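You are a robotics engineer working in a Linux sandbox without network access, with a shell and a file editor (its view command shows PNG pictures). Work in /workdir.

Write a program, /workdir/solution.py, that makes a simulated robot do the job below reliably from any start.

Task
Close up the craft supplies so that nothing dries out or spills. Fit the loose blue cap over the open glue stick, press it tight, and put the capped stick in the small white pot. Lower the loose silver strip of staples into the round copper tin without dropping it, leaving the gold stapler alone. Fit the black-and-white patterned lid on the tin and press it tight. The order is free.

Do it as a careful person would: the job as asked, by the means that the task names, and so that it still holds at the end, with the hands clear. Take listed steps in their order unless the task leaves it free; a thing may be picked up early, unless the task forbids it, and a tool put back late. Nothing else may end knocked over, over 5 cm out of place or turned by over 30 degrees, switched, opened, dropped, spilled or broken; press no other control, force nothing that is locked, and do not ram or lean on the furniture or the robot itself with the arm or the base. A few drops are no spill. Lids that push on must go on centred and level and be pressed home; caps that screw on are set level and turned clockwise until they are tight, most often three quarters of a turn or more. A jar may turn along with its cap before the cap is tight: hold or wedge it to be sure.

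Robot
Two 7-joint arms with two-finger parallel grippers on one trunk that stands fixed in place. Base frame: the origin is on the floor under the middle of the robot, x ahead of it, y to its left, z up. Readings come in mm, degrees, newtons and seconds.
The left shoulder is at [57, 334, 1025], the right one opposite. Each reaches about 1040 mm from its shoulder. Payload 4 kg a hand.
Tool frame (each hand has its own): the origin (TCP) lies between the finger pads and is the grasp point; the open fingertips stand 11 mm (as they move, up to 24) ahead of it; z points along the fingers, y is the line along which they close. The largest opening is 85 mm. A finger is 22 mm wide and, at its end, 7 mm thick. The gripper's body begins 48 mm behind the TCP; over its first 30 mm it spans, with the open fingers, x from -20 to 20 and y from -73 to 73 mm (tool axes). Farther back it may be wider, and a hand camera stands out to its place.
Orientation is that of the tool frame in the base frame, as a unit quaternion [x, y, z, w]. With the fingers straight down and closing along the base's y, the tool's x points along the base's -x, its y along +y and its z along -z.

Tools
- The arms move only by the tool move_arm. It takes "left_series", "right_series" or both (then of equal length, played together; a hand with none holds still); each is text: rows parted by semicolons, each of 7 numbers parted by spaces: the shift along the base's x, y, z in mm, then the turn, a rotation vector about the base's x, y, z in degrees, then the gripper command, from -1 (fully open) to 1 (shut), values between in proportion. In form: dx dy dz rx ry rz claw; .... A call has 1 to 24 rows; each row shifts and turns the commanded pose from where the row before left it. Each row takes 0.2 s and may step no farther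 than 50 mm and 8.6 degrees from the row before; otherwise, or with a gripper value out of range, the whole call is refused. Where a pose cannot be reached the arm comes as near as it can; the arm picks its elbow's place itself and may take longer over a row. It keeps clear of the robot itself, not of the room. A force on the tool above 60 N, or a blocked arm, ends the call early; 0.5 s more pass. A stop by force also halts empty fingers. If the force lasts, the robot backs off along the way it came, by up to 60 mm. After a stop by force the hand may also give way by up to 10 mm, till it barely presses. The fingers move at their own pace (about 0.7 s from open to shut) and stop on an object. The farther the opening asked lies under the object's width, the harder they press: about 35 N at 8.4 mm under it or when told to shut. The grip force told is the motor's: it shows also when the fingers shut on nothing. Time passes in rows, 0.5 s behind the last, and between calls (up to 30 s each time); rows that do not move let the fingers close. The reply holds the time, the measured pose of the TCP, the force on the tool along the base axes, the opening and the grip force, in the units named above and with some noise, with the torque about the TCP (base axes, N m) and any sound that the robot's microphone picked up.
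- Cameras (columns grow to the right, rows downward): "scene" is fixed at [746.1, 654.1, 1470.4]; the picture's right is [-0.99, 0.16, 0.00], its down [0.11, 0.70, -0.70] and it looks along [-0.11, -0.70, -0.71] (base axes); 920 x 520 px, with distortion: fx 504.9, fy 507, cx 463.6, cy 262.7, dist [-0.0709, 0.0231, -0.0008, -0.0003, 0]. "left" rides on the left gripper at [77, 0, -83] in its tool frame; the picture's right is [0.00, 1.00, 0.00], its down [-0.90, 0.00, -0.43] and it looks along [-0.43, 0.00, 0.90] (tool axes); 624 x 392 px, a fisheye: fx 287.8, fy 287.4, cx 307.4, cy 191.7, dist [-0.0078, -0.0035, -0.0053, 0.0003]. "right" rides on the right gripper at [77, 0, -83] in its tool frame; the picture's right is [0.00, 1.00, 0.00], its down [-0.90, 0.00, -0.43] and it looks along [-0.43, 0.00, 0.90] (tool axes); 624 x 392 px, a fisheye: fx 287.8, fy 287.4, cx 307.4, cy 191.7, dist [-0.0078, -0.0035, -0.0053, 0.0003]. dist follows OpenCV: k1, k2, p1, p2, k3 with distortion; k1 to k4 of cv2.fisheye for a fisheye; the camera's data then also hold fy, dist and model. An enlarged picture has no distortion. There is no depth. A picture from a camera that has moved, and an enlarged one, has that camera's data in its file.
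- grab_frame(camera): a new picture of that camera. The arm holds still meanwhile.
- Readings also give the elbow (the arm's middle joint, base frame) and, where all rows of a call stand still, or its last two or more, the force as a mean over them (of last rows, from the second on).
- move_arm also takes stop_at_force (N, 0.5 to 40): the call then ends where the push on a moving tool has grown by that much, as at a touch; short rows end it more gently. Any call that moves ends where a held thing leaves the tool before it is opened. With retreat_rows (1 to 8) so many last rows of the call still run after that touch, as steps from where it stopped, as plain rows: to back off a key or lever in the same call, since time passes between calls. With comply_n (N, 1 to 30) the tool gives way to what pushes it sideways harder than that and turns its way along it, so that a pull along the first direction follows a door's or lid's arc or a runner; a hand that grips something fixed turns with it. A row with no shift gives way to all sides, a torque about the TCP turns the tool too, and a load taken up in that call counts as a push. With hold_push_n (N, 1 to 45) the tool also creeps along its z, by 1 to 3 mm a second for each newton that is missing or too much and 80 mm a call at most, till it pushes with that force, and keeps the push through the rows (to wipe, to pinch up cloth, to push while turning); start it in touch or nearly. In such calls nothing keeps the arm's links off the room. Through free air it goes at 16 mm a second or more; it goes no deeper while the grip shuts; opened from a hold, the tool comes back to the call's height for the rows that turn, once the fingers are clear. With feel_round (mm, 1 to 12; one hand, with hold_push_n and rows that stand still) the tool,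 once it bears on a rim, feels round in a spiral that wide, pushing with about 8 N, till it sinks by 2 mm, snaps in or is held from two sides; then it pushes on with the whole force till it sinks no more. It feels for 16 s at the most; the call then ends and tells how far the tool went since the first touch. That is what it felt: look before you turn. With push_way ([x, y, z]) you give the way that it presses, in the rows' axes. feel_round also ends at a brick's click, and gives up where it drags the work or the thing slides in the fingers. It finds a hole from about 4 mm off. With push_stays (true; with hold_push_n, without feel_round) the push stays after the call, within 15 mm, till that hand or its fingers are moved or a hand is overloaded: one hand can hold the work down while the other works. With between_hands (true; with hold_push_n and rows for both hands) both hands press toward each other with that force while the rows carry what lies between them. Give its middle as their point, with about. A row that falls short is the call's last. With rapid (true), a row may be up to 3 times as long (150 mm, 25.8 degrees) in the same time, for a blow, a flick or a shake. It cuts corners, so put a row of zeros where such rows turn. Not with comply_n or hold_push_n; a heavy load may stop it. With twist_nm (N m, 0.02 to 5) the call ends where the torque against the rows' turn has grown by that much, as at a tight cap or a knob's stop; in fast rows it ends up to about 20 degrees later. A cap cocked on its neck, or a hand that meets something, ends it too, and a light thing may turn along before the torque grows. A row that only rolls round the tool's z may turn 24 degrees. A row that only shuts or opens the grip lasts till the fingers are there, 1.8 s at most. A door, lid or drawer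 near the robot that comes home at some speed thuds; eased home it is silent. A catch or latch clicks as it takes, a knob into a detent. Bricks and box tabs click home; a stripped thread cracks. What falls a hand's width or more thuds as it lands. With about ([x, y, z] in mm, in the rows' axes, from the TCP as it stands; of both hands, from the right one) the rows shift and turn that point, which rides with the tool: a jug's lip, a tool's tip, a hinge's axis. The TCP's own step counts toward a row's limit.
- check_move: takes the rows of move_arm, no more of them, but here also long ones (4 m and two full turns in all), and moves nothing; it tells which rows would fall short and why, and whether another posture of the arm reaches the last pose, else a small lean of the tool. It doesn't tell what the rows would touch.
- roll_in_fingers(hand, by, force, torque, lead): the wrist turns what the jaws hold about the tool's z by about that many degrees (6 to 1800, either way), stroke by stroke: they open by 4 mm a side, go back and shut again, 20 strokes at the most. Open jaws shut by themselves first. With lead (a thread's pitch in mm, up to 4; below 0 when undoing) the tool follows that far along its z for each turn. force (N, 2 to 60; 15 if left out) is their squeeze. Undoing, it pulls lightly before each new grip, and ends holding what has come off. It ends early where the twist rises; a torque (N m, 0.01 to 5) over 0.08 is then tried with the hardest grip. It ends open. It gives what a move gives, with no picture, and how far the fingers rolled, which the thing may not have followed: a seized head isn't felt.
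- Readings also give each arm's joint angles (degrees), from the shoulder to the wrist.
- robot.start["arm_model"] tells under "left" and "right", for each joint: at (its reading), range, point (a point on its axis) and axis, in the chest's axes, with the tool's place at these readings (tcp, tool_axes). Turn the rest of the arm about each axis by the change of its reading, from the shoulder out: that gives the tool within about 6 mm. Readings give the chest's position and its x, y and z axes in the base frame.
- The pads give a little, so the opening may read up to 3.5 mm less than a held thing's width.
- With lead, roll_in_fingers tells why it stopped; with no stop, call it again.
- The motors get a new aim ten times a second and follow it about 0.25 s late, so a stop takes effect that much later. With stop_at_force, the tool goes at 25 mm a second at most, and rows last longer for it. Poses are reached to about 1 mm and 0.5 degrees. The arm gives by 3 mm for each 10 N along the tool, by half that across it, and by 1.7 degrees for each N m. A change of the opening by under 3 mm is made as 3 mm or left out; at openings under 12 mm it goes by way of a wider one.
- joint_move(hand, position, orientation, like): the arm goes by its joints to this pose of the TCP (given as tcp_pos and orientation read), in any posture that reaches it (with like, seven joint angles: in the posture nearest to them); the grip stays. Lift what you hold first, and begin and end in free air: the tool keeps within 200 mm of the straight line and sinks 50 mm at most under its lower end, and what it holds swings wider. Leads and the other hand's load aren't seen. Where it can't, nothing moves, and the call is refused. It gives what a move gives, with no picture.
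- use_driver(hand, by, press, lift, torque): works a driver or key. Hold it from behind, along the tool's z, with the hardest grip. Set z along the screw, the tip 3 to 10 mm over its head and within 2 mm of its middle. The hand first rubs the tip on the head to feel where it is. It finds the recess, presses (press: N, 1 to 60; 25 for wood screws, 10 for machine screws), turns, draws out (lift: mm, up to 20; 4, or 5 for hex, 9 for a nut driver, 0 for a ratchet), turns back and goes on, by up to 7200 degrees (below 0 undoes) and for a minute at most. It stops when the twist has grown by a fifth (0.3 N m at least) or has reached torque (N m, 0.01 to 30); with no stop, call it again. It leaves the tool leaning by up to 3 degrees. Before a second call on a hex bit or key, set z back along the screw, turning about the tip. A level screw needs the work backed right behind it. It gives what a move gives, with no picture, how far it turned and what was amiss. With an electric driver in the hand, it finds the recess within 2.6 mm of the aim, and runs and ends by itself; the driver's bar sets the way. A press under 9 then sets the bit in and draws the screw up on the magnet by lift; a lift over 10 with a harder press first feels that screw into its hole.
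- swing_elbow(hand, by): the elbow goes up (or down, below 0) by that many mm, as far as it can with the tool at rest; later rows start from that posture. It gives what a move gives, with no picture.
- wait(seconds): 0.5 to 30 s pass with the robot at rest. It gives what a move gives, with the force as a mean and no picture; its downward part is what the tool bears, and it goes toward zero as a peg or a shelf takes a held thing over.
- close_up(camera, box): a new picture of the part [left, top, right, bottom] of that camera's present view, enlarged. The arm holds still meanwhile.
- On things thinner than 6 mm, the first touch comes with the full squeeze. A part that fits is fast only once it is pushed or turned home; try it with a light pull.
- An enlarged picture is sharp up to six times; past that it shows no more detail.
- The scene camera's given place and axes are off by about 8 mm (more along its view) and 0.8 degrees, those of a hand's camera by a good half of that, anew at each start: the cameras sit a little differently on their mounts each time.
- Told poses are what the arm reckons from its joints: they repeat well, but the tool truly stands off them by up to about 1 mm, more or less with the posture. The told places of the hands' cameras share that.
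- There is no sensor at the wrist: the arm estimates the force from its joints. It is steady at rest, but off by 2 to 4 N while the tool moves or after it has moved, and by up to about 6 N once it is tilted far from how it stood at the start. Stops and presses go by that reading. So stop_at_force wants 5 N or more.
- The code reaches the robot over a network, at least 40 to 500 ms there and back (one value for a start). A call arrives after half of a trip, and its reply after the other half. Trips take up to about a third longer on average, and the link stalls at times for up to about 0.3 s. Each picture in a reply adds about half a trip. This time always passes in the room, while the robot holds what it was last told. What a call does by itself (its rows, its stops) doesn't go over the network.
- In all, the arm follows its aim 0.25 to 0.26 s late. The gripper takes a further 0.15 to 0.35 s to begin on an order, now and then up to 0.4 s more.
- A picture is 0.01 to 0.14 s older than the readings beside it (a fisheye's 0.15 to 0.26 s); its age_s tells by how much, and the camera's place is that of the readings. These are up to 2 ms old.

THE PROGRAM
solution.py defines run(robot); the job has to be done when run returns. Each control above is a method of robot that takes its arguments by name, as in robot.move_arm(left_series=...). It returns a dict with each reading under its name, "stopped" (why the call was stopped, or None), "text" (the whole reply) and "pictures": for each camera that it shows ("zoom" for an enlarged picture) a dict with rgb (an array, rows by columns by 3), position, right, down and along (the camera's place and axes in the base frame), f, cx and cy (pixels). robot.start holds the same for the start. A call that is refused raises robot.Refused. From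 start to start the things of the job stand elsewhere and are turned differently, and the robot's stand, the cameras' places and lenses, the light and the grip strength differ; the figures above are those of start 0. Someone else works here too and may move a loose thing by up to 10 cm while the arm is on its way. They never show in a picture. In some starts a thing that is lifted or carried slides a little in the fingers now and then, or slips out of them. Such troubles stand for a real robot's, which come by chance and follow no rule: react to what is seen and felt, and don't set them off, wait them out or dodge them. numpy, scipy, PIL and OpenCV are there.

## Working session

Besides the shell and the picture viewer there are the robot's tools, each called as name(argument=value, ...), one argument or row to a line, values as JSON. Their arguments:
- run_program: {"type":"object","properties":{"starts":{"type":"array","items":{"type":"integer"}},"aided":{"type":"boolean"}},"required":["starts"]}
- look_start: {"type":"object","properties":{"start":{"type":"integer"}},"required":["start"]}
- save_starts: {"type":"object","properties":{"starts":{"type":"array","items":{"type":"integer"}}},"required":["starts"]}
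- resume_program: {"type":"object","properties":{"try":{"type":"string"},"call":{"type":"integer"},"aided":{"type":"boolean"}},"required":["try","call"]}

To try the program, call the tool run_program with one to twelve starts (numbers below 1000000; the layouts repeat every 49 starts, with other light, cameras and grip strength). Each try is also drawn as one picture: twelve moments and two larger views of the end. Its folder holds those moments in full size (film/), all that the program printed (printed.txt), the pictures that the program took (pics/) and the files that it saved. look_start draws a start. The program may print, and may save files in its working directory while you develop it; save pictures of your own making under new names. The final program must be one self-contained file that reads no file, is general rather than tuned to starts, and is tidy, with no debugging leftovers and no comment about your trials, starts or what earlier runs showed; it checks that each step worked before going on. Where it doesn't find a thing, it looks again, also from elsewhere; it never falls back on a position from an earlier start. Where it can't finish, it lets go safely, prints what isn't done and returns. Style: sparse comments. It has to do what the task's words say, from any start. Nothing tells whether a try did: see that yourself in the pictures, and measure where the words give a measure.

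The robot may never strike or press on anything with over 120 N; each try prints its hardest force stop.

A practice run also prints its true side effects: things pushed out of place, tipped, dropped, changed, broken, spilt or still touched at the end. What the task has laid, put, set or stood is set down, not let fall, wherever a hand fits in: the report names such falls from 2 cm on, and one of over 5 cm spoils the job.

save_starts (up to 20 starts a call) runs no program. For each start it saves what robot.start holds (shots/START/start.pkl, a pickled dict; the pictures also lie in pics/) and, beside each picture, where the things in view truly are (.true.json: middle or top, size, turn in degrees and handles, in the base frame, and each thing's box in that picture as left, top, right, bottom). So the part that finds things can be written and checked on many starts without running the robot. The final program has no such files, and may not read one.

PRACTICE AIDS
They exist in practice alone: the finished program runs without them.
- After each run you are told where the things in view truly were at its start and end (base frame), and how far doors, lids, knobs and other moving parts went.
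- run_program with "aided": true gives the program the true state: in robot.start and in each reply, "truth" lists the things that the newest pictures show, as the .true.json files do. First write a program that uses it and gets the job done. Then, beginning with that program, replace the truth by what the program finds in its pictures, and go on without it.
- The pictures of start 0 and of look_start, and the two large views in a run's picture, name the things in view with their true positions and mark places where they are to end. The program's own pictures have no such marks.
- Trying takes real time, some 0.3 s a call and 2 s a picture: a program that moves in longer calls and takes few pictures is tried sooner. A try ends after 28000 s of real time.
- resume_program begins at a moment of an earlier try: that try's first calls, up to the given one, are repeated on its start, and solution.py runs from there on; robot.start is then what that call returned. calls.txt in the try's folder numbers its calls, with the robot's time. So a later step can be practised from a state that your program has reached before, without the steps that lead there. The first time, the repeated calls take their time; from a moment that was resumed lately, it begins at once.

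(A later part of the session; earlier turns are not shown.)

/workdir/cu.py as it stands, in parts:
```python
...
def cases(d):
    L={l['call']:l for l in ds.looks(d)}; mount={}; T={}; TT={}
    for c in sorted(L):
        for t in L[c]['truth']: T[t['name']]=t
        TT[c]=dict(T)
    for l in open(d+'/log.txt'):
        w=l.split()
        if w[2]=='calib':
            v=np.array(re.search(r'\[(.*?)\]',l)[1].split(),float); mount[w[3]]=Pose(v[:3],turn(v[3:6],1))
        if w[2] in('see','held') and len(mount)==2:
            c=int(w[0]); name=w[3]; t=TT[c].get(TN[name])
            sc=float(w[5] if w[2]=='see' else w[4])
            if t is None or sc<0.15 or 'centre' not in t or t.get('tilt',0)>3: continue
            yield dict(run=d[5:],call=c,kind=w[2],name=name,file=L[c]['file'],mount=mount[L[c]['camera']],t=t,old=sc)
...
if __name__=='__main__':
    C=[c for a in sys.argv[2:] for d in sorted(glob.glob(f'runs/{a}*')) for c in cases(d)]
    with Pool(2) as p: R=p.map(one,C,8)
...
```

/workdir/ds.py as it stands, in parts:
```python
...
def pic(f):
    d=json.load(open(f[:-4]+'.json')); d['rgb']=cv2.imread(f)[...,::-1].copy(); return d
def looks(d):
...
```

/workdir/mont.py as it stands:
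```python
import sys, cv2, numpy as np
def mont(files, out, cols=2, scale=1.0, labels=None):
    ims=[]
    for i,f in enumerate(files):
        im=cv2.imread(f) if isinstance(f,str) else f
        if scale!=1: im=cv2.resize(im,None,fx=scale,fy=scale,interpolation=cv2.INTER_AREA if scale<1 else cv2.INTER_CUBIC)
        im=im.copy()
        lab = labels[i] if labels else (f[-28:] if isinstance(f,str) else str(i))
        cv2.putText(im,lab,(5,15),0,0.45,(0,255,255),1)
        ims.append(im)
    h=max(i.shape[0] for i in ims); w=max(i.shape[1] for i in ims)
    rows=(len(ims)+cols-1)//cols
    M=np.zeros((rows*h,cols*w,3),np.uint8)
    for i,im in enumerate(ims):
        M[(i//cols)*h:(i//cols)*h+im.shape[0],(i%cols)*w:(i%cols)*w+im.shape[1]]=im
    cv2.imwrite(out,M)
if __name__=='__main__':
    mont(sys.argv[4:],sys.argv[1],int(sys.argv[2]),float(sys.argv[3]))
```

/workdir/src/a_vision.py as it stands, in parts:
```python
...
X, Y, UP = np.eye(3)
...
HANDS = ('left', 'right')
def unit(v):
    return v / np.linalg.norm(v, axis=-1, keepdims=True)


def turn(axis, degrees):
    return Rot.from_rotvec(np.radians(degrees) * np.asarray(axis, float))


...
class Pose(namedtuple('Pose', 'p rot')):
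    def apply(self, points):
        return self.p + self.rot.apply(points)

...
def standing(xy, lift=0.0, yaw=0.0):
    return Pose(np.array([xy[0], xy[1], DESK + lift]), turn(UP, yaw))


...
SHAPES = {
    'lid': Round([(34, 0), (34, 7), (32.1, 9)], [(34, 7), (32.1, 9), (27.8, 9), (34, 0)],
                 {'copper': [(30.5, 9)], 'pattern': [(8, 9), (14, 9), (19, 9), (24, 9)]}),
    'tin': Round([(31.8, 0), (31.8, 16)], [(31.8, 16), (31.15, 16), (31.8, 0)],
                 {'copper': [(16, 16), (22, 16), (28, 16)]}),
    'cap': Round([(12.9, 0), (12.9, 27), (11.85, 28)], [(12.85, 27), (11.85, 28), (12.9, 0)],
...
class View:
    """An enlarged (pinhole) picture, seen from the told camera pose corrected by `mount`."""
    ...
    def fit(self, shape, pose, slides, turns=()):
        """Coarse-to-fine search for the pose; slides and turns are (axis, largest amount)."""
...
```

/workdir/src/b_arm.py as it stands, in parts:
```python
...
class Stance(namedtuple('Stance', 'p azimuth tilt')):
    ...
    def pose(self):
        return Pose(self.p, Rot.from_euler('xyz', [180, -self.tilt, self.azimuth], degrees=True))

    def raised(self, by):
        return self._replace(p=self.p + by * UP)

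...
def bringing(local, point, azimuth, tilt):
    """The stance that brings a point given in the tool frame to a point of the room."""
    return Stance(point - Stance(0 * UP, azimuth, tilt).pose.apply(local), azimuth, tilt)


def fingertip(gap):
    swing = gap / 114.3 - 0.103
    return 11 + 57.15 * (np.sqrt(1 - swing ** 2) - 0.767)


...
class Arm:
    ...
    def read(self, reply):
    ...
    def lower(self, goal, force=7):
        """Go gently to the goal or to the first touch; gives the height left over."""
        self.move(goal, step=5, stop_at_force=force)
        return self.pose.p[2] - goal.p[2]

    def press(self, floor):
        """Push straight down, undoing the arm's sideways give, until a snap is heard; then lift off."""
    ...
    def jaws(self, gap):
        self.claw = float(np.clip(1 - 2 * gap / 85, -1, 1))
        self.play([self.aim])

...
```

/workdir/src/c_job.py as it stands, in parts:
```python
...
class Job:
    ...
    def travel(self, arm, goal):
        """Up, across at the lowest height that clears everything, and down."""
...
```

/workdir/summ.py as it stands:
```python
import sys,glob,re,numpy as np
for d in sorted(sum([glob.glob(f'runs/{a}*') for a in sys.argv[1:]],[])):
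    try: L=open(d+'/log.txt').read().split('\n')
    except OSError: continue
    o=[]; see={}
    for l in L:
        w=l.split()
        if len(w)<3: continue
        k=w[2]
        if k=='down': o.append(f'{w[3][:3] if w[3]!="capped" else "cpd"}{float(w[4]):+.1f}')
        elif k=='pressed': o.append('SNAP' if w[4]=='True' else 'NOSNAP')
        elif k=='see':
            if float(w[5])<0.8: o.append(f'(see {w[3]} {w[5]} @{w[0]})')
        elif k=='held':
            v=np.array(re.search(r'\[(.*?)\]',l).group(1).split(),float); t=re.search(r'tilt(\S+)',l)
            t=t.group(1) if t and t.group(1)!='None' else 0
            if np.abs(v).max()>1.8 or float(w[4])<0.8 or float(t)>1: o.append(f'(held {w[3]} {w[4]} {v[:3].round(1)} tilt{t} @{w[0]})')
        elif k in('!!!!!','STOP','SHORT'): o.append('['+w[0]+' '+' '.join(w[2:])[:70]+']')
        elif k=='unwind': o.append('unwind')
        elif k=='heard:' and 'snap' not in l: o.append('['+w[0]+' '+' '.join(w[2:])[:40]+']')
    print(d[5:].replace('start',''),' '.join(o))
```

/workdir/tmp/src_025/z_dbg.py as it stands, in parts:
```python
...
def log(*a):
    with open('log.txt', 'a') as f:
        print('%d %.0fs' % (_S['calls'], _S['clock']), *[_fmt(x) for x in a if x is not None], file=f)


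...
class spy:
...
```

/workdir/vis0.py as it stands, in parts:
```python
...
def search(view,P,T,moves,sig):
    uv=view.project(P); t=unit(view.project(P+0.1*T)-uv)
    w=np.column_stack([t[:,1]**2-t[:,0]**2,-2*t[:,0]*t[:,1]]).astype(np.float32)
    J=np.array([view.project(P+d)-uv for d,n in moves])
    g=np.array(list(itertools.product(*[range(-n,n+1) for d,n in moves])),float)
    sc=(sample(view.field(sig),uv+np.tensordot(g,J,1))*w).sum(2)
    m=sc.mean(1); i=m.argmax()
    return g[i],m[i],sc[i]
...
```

```bash
cd /workdir; python3 summ.py 030 | cut -c1-330; grep -v "  press \|plan\|lined\|unwind\|  ->" runs/030_start32/log.txt | sed -n '/stow staples/,$p' | cut -c1-140
```

```text
030_32 unwind cap-0.0 SNAP (see pot 0.75 @151) cpd-0.2 (see pot 0.75 @165) (see staples 0.79 @177) sta-0.4 lid+3.6 (see closed 0.78 @247) [265 STOP stopped in row 4 (left hand): the arm was blocked; the commanded ] NOSNAP [289 STOP stopped in row 4 (left hand): the arm was blocked; the commanded ] NOSNAP [313 STOP stopped in row
030_38 unwind cap-0.5 SNAP cpd+0.2 sta-0.0 (see lid 0.79 @214) lid+4.3 (see closed 0.73 @243) SNAP
030_43 unwind cap-0.1 SNAP cpd+0.8 sta+0.1 lid+0.2 SNAP
030_44 unwind (held cap 0.95 [-0.6  2.4 -1.7] tilt0 @97) cap-1.2 SNAP cpd-0.8 sta-0.1 lid+3.4 SNAP
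030_45 unwind cap-0.1 SNAP cpd-0.1 (held staples 0.96 [-0.8 -0.2  0.1] tilt0 @195) sta-0.3 lid+0.1 SNAP
030_46 unwind cap-0.9 SNAP cpd-0.3 (see staples 0.02 @175) [175 !!!!! the staples is not where it was] unwind (held staples 0.92 [ 0.1 -1.4  0. ] tilt0 @222) sta+0.1 (see lid 0.77 @243) lid-1.2 SNAP
030_47 unwind cap+0.0 SNAP cpd+0.3 (see staples 0.00 @172) [172 !!!!! the staples is not where it was] sta-0.4 lid+0.3 SNAP
030_48 cap-0.9 SNAP cpd-0.5 sta-0.1 lid-1.4 SNAP
030_49 unwind unwind cap-0.1 SNAP cpd+0.3 sta-0.2 lid+0.9 (see closed 0.68 @246) [265 STOP stopped in row 4 (left hand): the arm was blocked; the commanded ] SNAP
030_50 unwind cap+0.1 SNAP cpd-0.5 sta-0.0 (held lid 0.88 [ 0.4  1.7 -2.6] tilt0 @237) lid+2.1 SNAP unwind
030_52 unwind cap-0.4 SNAP cpd-0.2 sta-0.1 lid+0.4 SNAP
030_54 cap+13.4 cap+0.6 SNAP (held capped 0.92 [-1.3 -2.2 -0.6] tilt0 @167) cpd-0.7 sta+0.0 (held lid 0.90 [-0.4 -1.9  0.2] tilt0 @245) lid-0.2 SNAP unwind
165 223s ===== stow staples
170 233s review lid 0.64
170 233s review staples 0.44
177 243s see staples left 0.79 [659.96 151.58 750.  ]
182 248s see staples left 0.86 [660.22 151.64 750.  ]
187 254s grasp staples 12.30 [-0.28 -0.14  0.31]
192 261s see tin left 0.99 [821.07 419.96 749.88]
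196 264s held staples 1.00 [-0.54  0.41  0.11  0.    0.    0.45]
199 269s down staples -0.40 True [ 1.42 -0.34 -0.4  -0.19  0.14  0.02]
205 275s see staples left 1.00 [820.55 419.6  753.59]
207 277s see tin left 0.99 [821.   419.82 750.3 ]
207 277s ===== cover lid
211 280s review lid 0.55
218 287s see lid left 0.96 [707.27 251.49 749.51]
223 291s see lid left 0.95 [707.29 251.36 749.88]
228 298s grasp lid 68.10 [-0.17  0.06  0.84]
233 302s see tin left 1.00 [821.22 419.88 749.99]
237 306s held lid 0.97 [ 0.23  0.92 -0.43  0.    0.    0.  ]
241 315s down lid 3.57 True [ 0.14  0.52  3.57  0.04  0.26 -0.44]
244 319s ===== tighten closed
247 321s see closed left 0.78 [822.66 420.69 752.53]
251 327s touch closed 1.47 -0.90 <[825. 421. 797.] az7 t20>
265 340s    STOP stopped in row 4 (left hand): the arm was blocked; the commanded pose is now the measured one
265 340s   hold [ 1.8   1.   -0.4  -0.07 -0.34 -0.14] 1.20 0.00 False
266 341s pressed closed False [ 0.27  0.07 24.07]
271 346s see closed left 0.80 [822.96 420.57 752.9 ]
275 352s touch closed 1.57 1.50 <[826. 421. 797.] az7 t20>
289 364s    STOP stopped in row 4 (left hand): the arm was blocked; the commanded pose is now the measured one
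289 364s   hold [ 1.5   0.3  -0.4   0.15 -0.35 -0.09] 2.40 0.00 False
290 366s pressed closed False [ 0.87 -0.31 24.47]
295 372s see closed left 0.80 [823.39 420.36 752.53]
299 378s touch closed 1.37 0.50 <[826. 421. 797.] az7 t20>
313 391s    STOP stopped in row 4 (left hand): the arm was blocked; the commanded pose is now the measured one
313 391s   hold [ 1.7   0.4  -0.2   0.01 -0.11 -0.  ] 3.00 0.00 False
314 392s pressed closed False [ 2.45 -0.19 24.17]
316 395s ===== reseat closed
320 398s review tin 0.27
324 402s see lid left 0.78 [823.8  420.33 764.5 ]
329 406s see lid left 0.71 [823.32 420.58 760.42]
333 411s grasp lid 68.40 [-0.14 -0.57  0.86]
338 415s see tin left 1.00 [825.67 419.27 750.35]
342 419s    swung 0.64 0.80 [ 0.84  0.89  3.02  0.48 -4.07 -0.01]
342 419s held lid 0.80 [-0.25  0.47 -0.44  0.48 -4.07 -0.01]
346 426s down lid 0.30 True [-0.16 -0.55  0.3  -0.08 -0.48 -0.06]
349 430s ===== tighten closed
352 432s see closed left 0.79 [827.78 418.47 752.46]
356 438s touch closed 1.09 1.60 <[828. 419. 797.] az7 t25>
362 443s    heard: snap
363 445s pressed closed True [-0.19  0.06 25.49]
```

```bash
cd /workdir && cat > t12.py <<'E'
import sys,re,glob; sys.path.insert(0,'src')
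from a_vision import *
import ds
np.set_printoptions(precision=1,suppress=True)
for d in sorted(sum([glob.glob(f'runs/{a}*') for a in sys.argv[1:]],[])):
    L={l['call']:l for l in ds.looks(d)}; mount={}; lines=open(d+'/log.txt').read().split('\n')
    for i,l in enumerate(lines):
        w=l.split()
        if len(w)<4: continue
        if w[2]=='calib':
            v=np.array(re.search(r'\[(.*?)\]',l)[1].split(),float); mount[w[3]]=Pose(v[:3],turn(v[3:6],1))
        if w[2]=='plan' and w[3]=='lid': az=float(re.findall(r'az(\S+)',l)[-1])
        if w[2]=='see' and w[3]=='tin': tin=np.array(re.search(r'\[(.*?)\]',l)[1].split(),float)
        if w[2]=='down' and w[3]=='lid': down=w[4]
        if w[2]=='see' and w[3]=='closed':
            c=int(w[0]); v=View(ds.pic(L[c]['file']),mount[L[c]['camera']]); p=np.array(re.search(r'\[(.*?)\]',l)[1].split(),float)
            ray=unit(p+21*UP-v.camera.p); A=turn(UP,az).apply(X); B=turn(UP,az).apply(Y)
            f=v.fit(SHAPES['lid'],Pose(p+12*UP,Rot.identity()),[(X,1.5),(Y,1.5),(ray,2)],[(A,8),(B,8)])
            n=f.pose.rot.apply(UP); hi=-np.degrees([n@A,n@B])
            t=[t['tilt'] for t in L[c]['truth'] if 'lid' in t['name']]
            nxt=[x.split() for x in lines[i:] if ' touch ' in x or ' pressed ' in x or ' hold ' in x][:3]
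            snap=[x for x in nxt if x[2]=='pressed'][0][4]
            print(d[5:].replace('start',''),'down',down,'score',w[5],round(f.score,2),'high side ahead/left',hi,'true',t,'z %.1f'%(f.pose.p[2]-762),'touch',nxt[0][4],snap,'hold' if nxt[1][2]=='hold' else '')
E
python3 t12.py 028 029 030 | cut -c1-150; python3 mont.py tmp/m.png 3 0.55 runs/030_start32/v247_closed.jpg runs/030_start38/v243_closed.jpg runs/030_start49/v246_closed.jpg
```

```text
028_11 down -0.77 score 0.87 0.88 high side ahead/left [ 1.5 -1.1] true [0] z -1.8 touch -1.33 True 
028_12 down -0.01 score 0.89 0.87 high side ahead/left [-1.2 -1.2] true [0] z -0.6 touch -0.23 True 
028_18 down 2.41 score 0.93 0.93 high side ahead/left [-1.1 -1.4] true [0] z -1.3 touch -1.83 True 
028_22 down -1.56 score 0.90 0.94 high side ahead/left [-1.1 -1.3] true [0] z -0.6 touch -0.43 True 
028_23 down 2.93 score 0.71 0.86 high side ahead/left [3.9 2.1] true [6] z 2.7 touch 2.27 True 
028_24 down 2.71 score 0.64 0.82 high side ahead/left [ 6.2 -0.4] true [7] z 2.9 touch 2.69 True 
028_25 down -1.17 score 0.92 0.93 high side ahead/left [-0.3 -0.8] true [0] z -0.5 touch -0.29 True 
028_26 down 0.02 score 0.89 0.91 high side ahead/left [ 0.6 -1.7] true [0] z -0.6 touch -0.13 True 
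028_27 down 2.71 score 0.83 0.86 high side ahead/left [ 8.3 -2.2] true [6] z 1.7 touch 2.37 True 
028_28 down 2.27 score 0.90 0.91 high side ahead/left [ 6.9 -0. ] true [5] z 1.2 touch 1.87 True 
028_30 down 2.92 score 0.82 0.81 high side ahead/left [ 2.2 -3.2] true [6] z 2.3 touch 0.67 True 
028_31 down 1.76 score 0.83 0.82 high side ahead/left [4.6 1.6] true [5] z 1.4 touch 2.19 True 
029_28 down 3.59 score 0.90 0.9 high side ahead/left [7.4 0.6] true [6] z 1.6 touch 2.37 True 
029_33 down 0.48 score 0.93 0.92 high side ahead/left [-0.  0.] true [0] z -0.6 touch -0.13 True 
029_34 down 1.38 score 0.87 0.88 high side ahead/left [-1.2 -1.3] true [0] z -0.0 touch -0.13 True 
029_35 down 3.74 score 0.83 0.86 high side ahead/left [ 5.9 -0.2] true [6] z 2.1 touch 2.37 True 
029_36 down -0.28 score 0.85 0.85 high side ahead/left [-1.1 -1.8] true [0] z -0.1 touch -0.73 True 
029_37 down 1.44 score 0.91 0.92 high side ahead/left [-0. -1.] true [0] z -0.5 touch -0.11 True 
029_39 down 3.41 score 0.80 0.88 high side ahead/left [ 3.6 -4. ] true [6] z 2.3 touch 1.77 True 
029_40 down -0.08 score 0.94 0.94 high side ahead/left [-1. -0.] true [0] z 0.0 touch -0.73 True 
029_41 down -0.23 score 0.90 0.94 high side ahead/left [-1.5 -2.1] true [0] z 0.1 touch -0.23 True 
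029_42 down 1.16 score 0.90 0.91 high side ahead/left [-1.1 -0.4] true [0] z 0.4 touch -0.03 True 
030_32 down 3.57 score 0.78 0.94 high side ahead/left [ 4.9 -7. ] true [] z 2.8 touch 1.47 False hold
030_32 down 3.57 score 0.80 0.94 high side ahead/left [ 5.4 -7.3] true [] z 2.9 touch 1.57 False hold
030_32 down 3.57 score 0.80 0.93 high side ahead/left [ 4.9 -6.8] true [] z 2.7 touch 1.37 False hold
030_32 down 0.30 score 0.79 0.96 high side ahead/left [ 3.9 -4.5] true [] z 1.5 touch 1.09 True 
030_38 down 4.30 score 0.73 0.91 high side ahead/left [ 5.5 -0. ] true [] z 2.9 touch 2.97 True 
030_43 down 0.17 score 0.87 0.88 high side ahead/left [-1.3 -1.1] true [] z 0.5 touch 0.27 True 
030_44 down 3.42 score 0.95 0.95 high side ahead/left [-0.5 -0.7] true [] z 0.2 touch -0.21 True 
030_45 down 0.12 score 0.91 0.9 high side ahead/left [ 0.1 -1.8] true [] z -0.1 touch -0.33 True 
030_46 down -1.22 score 0.88 0.92 high side ahead/left [-1.1 -1.7] true [] z -1.4 touch -2.23 True 
030_47 down 0.27 score 0.88 0.88 high side ahead/left [ 0.4 -0.4] true [] z -0.6 touch -0.33 True 
030_48 down -1.36 score 0.93 0.93 high side ahead/left [-0.1 -1.2] true [] z -1.5 touch -1.23 True 
030_49 down 0.89 score 0.68 0.92 high side ahead/left [ 5. -2.] true [] z 2.6 touch 0.82 True hold
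030_50 down 2.14 score 0.81 0.93 high side ahead/left [ 4.1 -5.7] true [] z 2.2 touch 1.47 True 
030_52 down 0.39 score 0.85 0.87 high side ahead/left [-1.4 -1.8] true [] z 0.7 touch -0.33 True 
030_54 down -0.19 score 0.86 0.86 high side ahead/left [-1.1 -0.8] true [] z -0.1 touch -0.73 True 
```

View /workdir/tmp/m.png

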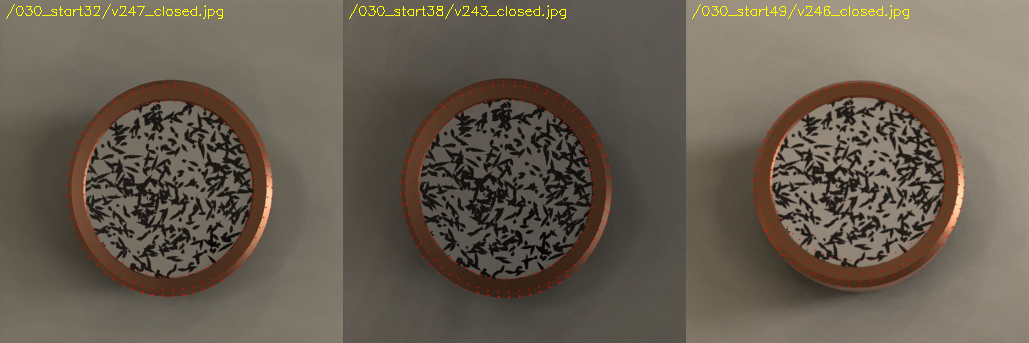

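```bash
cd /workdir && cat mk.py; ls tmp/*.py; grep -l "robot.start" tmp/*.py | tail -3; cat $(ls -t tmp/*.py | grep -v solution_ | head -1) | head -50; grep calib runs/030_start32/log.txt
```

```text
import sys
s=''.join(open(f'src/{n}.py').read() for n in ('a_vision','b_arm','c_job','z_dbg'))
open('solution.py','w').write(s+open(sys.argv[1]).read())
tmp/d.py
tmp/e1.py
tmp/e2.py
tmp/hook.py
tmp/solution_025.py
tmp/hook.py
tmp/solution_025.py
import numpy as np
from scipy.spatial.transform import Rotation as Rot
def run(robot):
    S={'r':robot.start}; c=1-2*59/85
    u=np.array([np.cos(np.radians(-7.6)),np.sin(np.radians(-7.6)),0]); UP=np.array([0,0,1.]); v=np.cross(UP,u); ax=np.cross(u,UP)
    pos=lambda: np.array(S['r']['left_tcp_pos'])
    p0=pos(); foot=np.array([0.6,-1.5,-19.8]); cmd={'p':p0.copy(),'a':0}
    def go(way,**k):
        rows=[]
        for f,a,n in way:   # f: foot centre relative to rim centre (first guess), a: tilt
            p=p0+foot-3*UP+f-Rot.from_rotvec(np.radians(a)*ax).apply(foot)
            rows+=['%.3f %.3f %.3f %.3f %.3f %.3f %.3f'%(*((p-cmd['p'])/n),*((a-cmd['a'])*ax/n),c)]*n
            cmd.update(p=p,a=a)
        S['r']=robot.move_arm(left_series=';'.join(rows),**k)
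        if S['r']['stopped']: cmd['p']=pos()
    ref=np.zeros(3); A=9; dip=3; h=34*np.sin(np.radians(A))-dip
    for du,dv in [(0,0),(0,1.5),(0,-1.5),(-1.5,0),(1.5,0),(0,2.5),(0,-2.5),(1,1.5),(-1,-1.5),(0,0)]:
        o=ref+du*u+dv*v
        go([(o+9*UP,0,2),(o-3.5*u+10*UP,A,2)])
        go([(o-3.5*u+h*UP,A,3),(o-3.5*u+h*UP,A,1),(o+3*u+h*UP,A,4),(o+3*u+h*UP,A,1),(o+3*u-2.5*UP,0,5)])
        f=S['r']['left_ft_force']
        go([(o+3*u-14*UP,0,3)],stop_at_force=7)
        print(du,dv,'below rim %.1f'%(p0[2]-3-pos()[2]),f,(pos()-p0-o-3*u).round(1))
        ref=(pos()-p0)*[1,1,0]
        go([(ref+9*UP,0,3)])
38 62s calib right [  -4.4    -3.89    2.28    0.21   -0.21   -0.28   -0.    829.83 -188.84] 0.27 0.36
57 86s calib left [ -0.16   6.59   9.52   0.12  -0.05   0.08  -0.   707.45 251.25] 0.49 0.45
```

```bash
cd /workdir && cat >> src/z_dbg.py <<'E'


def resumed(robot, mounts, where, loose):
    robot = spy(robot)
    start = dict(robot.wait(seconds=0.5))
    start['pictures'] = {h: robot.grab_frame(camera=h)['pictures'][h] for h in HANDS}
    start['arm_model'] = {h: dict(axis=[[0, 0, 1]] * 7, at=[1] * 7, point=[[60, y, 0]]) for h, y in zip(HANDS, (330, -330))}
    start.setdefault('chest position', [0, 0, 1025])
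    robot.start = start
    job = Job(robot)
    for arm, m in zip(job.arms, mounts):
        arm.azimuth, arm.mount = 0, Pose(np.array(m[:3], float), turn(m[3:6], 1))
        arm.claw = -1
    job.where = {k: standing(v[:2], 0, v[2] if len(v) > 2 else 0) for k, v in where.items()}
    job.loose, job.calibrated, job.unsure = list(loose), list(job.arms), False
    return job
E
cat > tmp/p1.py <<'E'


def run(robot):
    job = resumed(robot, ([-0.16, 6.59, 9.52, 0.12, -0.05, 0.08], [-4.4, -3.89, 2.28, 0.21, -0.21, -0.28]),
                  dict(closed=(823, 420), potted=(908, -36)), ['closed', 'potted'])
    arm = job.arms[0]
    top = job.where['closed'].p + 21 * UP
    for out in (22, 0):
        stance = bringing([-11, 0, fingertip(0)], top + out * turn(UP, -48).apply(X), 7, 20)
        arm.jaws(0)
        job.travel(arm, stance.raised(20))
        touch = arm.lower(stance.raised(-10), 5) - 10
        log('touch', touch)
        arm.press(stance.p[2] - 5)
        print(out, touch, arm.snapped)
        if arm.snapped: break
    print(open('log.txt').read())
E
python3 mk.py tmp/p1.py
```

```text
(no output)
```

resume_program(
  try="030_start32",
  call=244,
)

```text
start 32: the program ran to its end; ended at 358 s after 39 calls; force stops 0; side effects: none; picture: runs/031_start32/film.png
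truly, at the start (base frame, mm): glue stick middle [673.0, -131.0, 790.0], turned 123.0 degrees; white cup top [908.0, -36.0, 754.0], turned 125.0 degrees; staple strip middle [662.0, 151.0, 753.0], turned -82.0 degrees; copper tin top [824.0, 420.0, 751.0], turned 72.0 degrees; round copper tin middle [824.0, 420.0, 758.0], turned 72.0 degrees; patterned tin lid middle [710.0, 251.0, 754.0], turned -90.0 degrees
truly, at the end (base frame, mm): glue stick middle [908.0, -37.0, 794.0], turned 124.0 degrees; white cup top [908.0, -36.0, 754.0], turned 125.0 degrees; copper tin top [827.0, 420.0, 751.0], turned 73.0 degrees; round copper tin middle [827.0, 420.0, 758.0], turned 73.0 degrees; patterned tin lid middle [825.0, 422.0, 769.0], turned -77.0 degrees; pen cap middle [949.0, 440.0, 756.0], turned -88.0 degrees; black journal pen middle [947.0, 494.0, 755.0], turned -88.0 degrees; meadow sticker photo middle [1016.0, 523.0, 751.0], turned -90.0 degrees; beach sticker photo middle [1016.0, 607.0, 751.0], turned -90.0 degrees; floral washi strip middle [1092.0, 520.0, 751.0], turned -89.0 degrees; sticker liner board middle [1080.0, 565.0, 751.0], turned -90.0 degrees; wide lime tape roll middle [1131.0, 391.0, 766.0], turned 67.0 degrees; star washi strip middle [1128.0, 520.0, 751.0], turned -91.0 degrees; curl of backing paper middle [1016.0, 162.0, 753.0], its own corners [[1045.0, 172.0, 750.0], [997.0, 135.0, 750.0], [997.0, 135.0, 756.0], [1045.0, 172.0, 756.0]], 77% lying open; vintage washi strip middle [1092.0, 610.0, 751.0], turned -88.0 degrees; navy washi strip middle [1128.0, 610.0, 751.0], turned -90.0 degrees
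truly, parts that move: bead page marker turns from -100 (shut) to 100 (open) degrees: 0.4 at the start, 0.4 to 0.4 on the way, 0.4 at the end; bead page marker turns from -100 (shut) to 100 (open) degrees: 0.4 at the start, 0.4 to 0.4 on the way, 0.4 at the end; bead page marker turns from -100 (shut) to 100 (open) degrees: 0.4 at the start, 0.4 to 0.4 on the way, 0.4 at the end
22 2.57388908349958 False
0 1.3738890834996482 False
6 325s touch 2.57
7 326s   press [ 0.5  -0.2  -0.1   0.01 -0.23 -0.  ] 2.80 0.00 False
8 327s   press [ 0.5  -0.2  -0.2   0.03 -0.47  0.  ] 3.70 0.00 False
9 328s   press [ 0.9  -0.2  -0.3   0.12 -0.11  0.02] 5.90 0.00 False
10 328s   press [ 1.1  -0.1  -0.4   0.14 -0.35  0.02] 8.70 0.00 False
11 329s   press [ 1.4   0.1  -0.5  -0.12  0.11 -0.02] 7.70 0.00 False
12 330s   press [ 1.3   0.2  -0.6  -0.11 -0.12 -0.02] 9.40 0.00 False
13 331s   press [ 1.1   0.2  -0.6  -0.08 -0.48 -0.02] 11.70 0.00 False
14 332s   press [ 1.    0.2  -0.7   0.16 -0.46 -0.09] 14.50 0.00 False
15 333s   press [ 1.    0.1  -0.8   0.14 -0.1  -0.09] 17.10 0.00 False
16 334s   press [ 0.9   0.1  -0.8   0.16 -0.35 -0.09] 18.90 0.00 False
17 334s   press [ 0.7   0.2  -0.9  -0.28 -0.02  0.3 ] 20.60 0.00 False
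18 335s   press [ 0.6   0.1  -0.9  -0.1  -0.23 -0.02] 23.00 0.00 False
19 336s   press [ 0.5  -0.2  -0.9   0.27 -0.34 -0.07] 25.30 0.00 False
20 338s    STOP stopped in row 4 (left hand): the arm was blocked; the commanded pose is now the measured one
20 338s   hold [ 2.3   0.3   0.1   0.27 -0.45 -0.07] 0.70 0.00 False
24 344s touch 1.37
25 344s   press [ 0.2   0.1  -0.2   0.01 -0.11 -0.  ] 1.80 0.00 False
26 345s   press [ 0.3   0.1  -0.4   0.01 -0.23 -0.  ] 3.70 0.00 False
27 346s   press [ 0.9  -0.1  -0.5   0.01 -0.23 -0.  ] 5.90 0.00 False
28 347s   press [ 1.2  -0.2  -0.6   0.24 -0.21  0.04] 7.90 0.00 False
29 348s   press [ 1.4  -0.2  -0.7   0.01 -0.11 -0.  ] 9.30 0.00 False
30 349s   press [ 1.3  -0.1  -0.8   0.01 -0.23 -0.  ] 12.60 0.00 False
31 350s   press [ 1.1   0.   -0.8   0.03 -0.45 -0.  ] 14.20 0.00 False
32 350s   press [ 1.1   0.2  -0.9  -0.22 -0.13 -0.04] 18.00 0.00 False
33 351s   press [ 0.8   0.2  -0.9   0.02 -0.34 -0.  ] 19.50 0.00 False
34 352s   press [ 0.7   0.3  -1.    0.01 -0.11 -0.  ] 21.90 0.00 False
35 353s   press [ 0.6   0.4  -1.    0.02 -0.34 -0.  ] 24.50 0.00 False
36 354s   press [ 0.9   0.4  -0.9   0.22  0.13  0.04] 25.50 0.00 False
37 354s   press [ 0.9   0.4  -1.    0.23  0.01  0.04] 28.30 0.00 False
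38 356s    STOP stopped in row 4 (left hand): the arm was blocked; the commanded pose is now the measured one
38 356s   hold [ 2.2   0.8  -0.3   0.01 -0.47  0.12] 2.60 0.00 False
```

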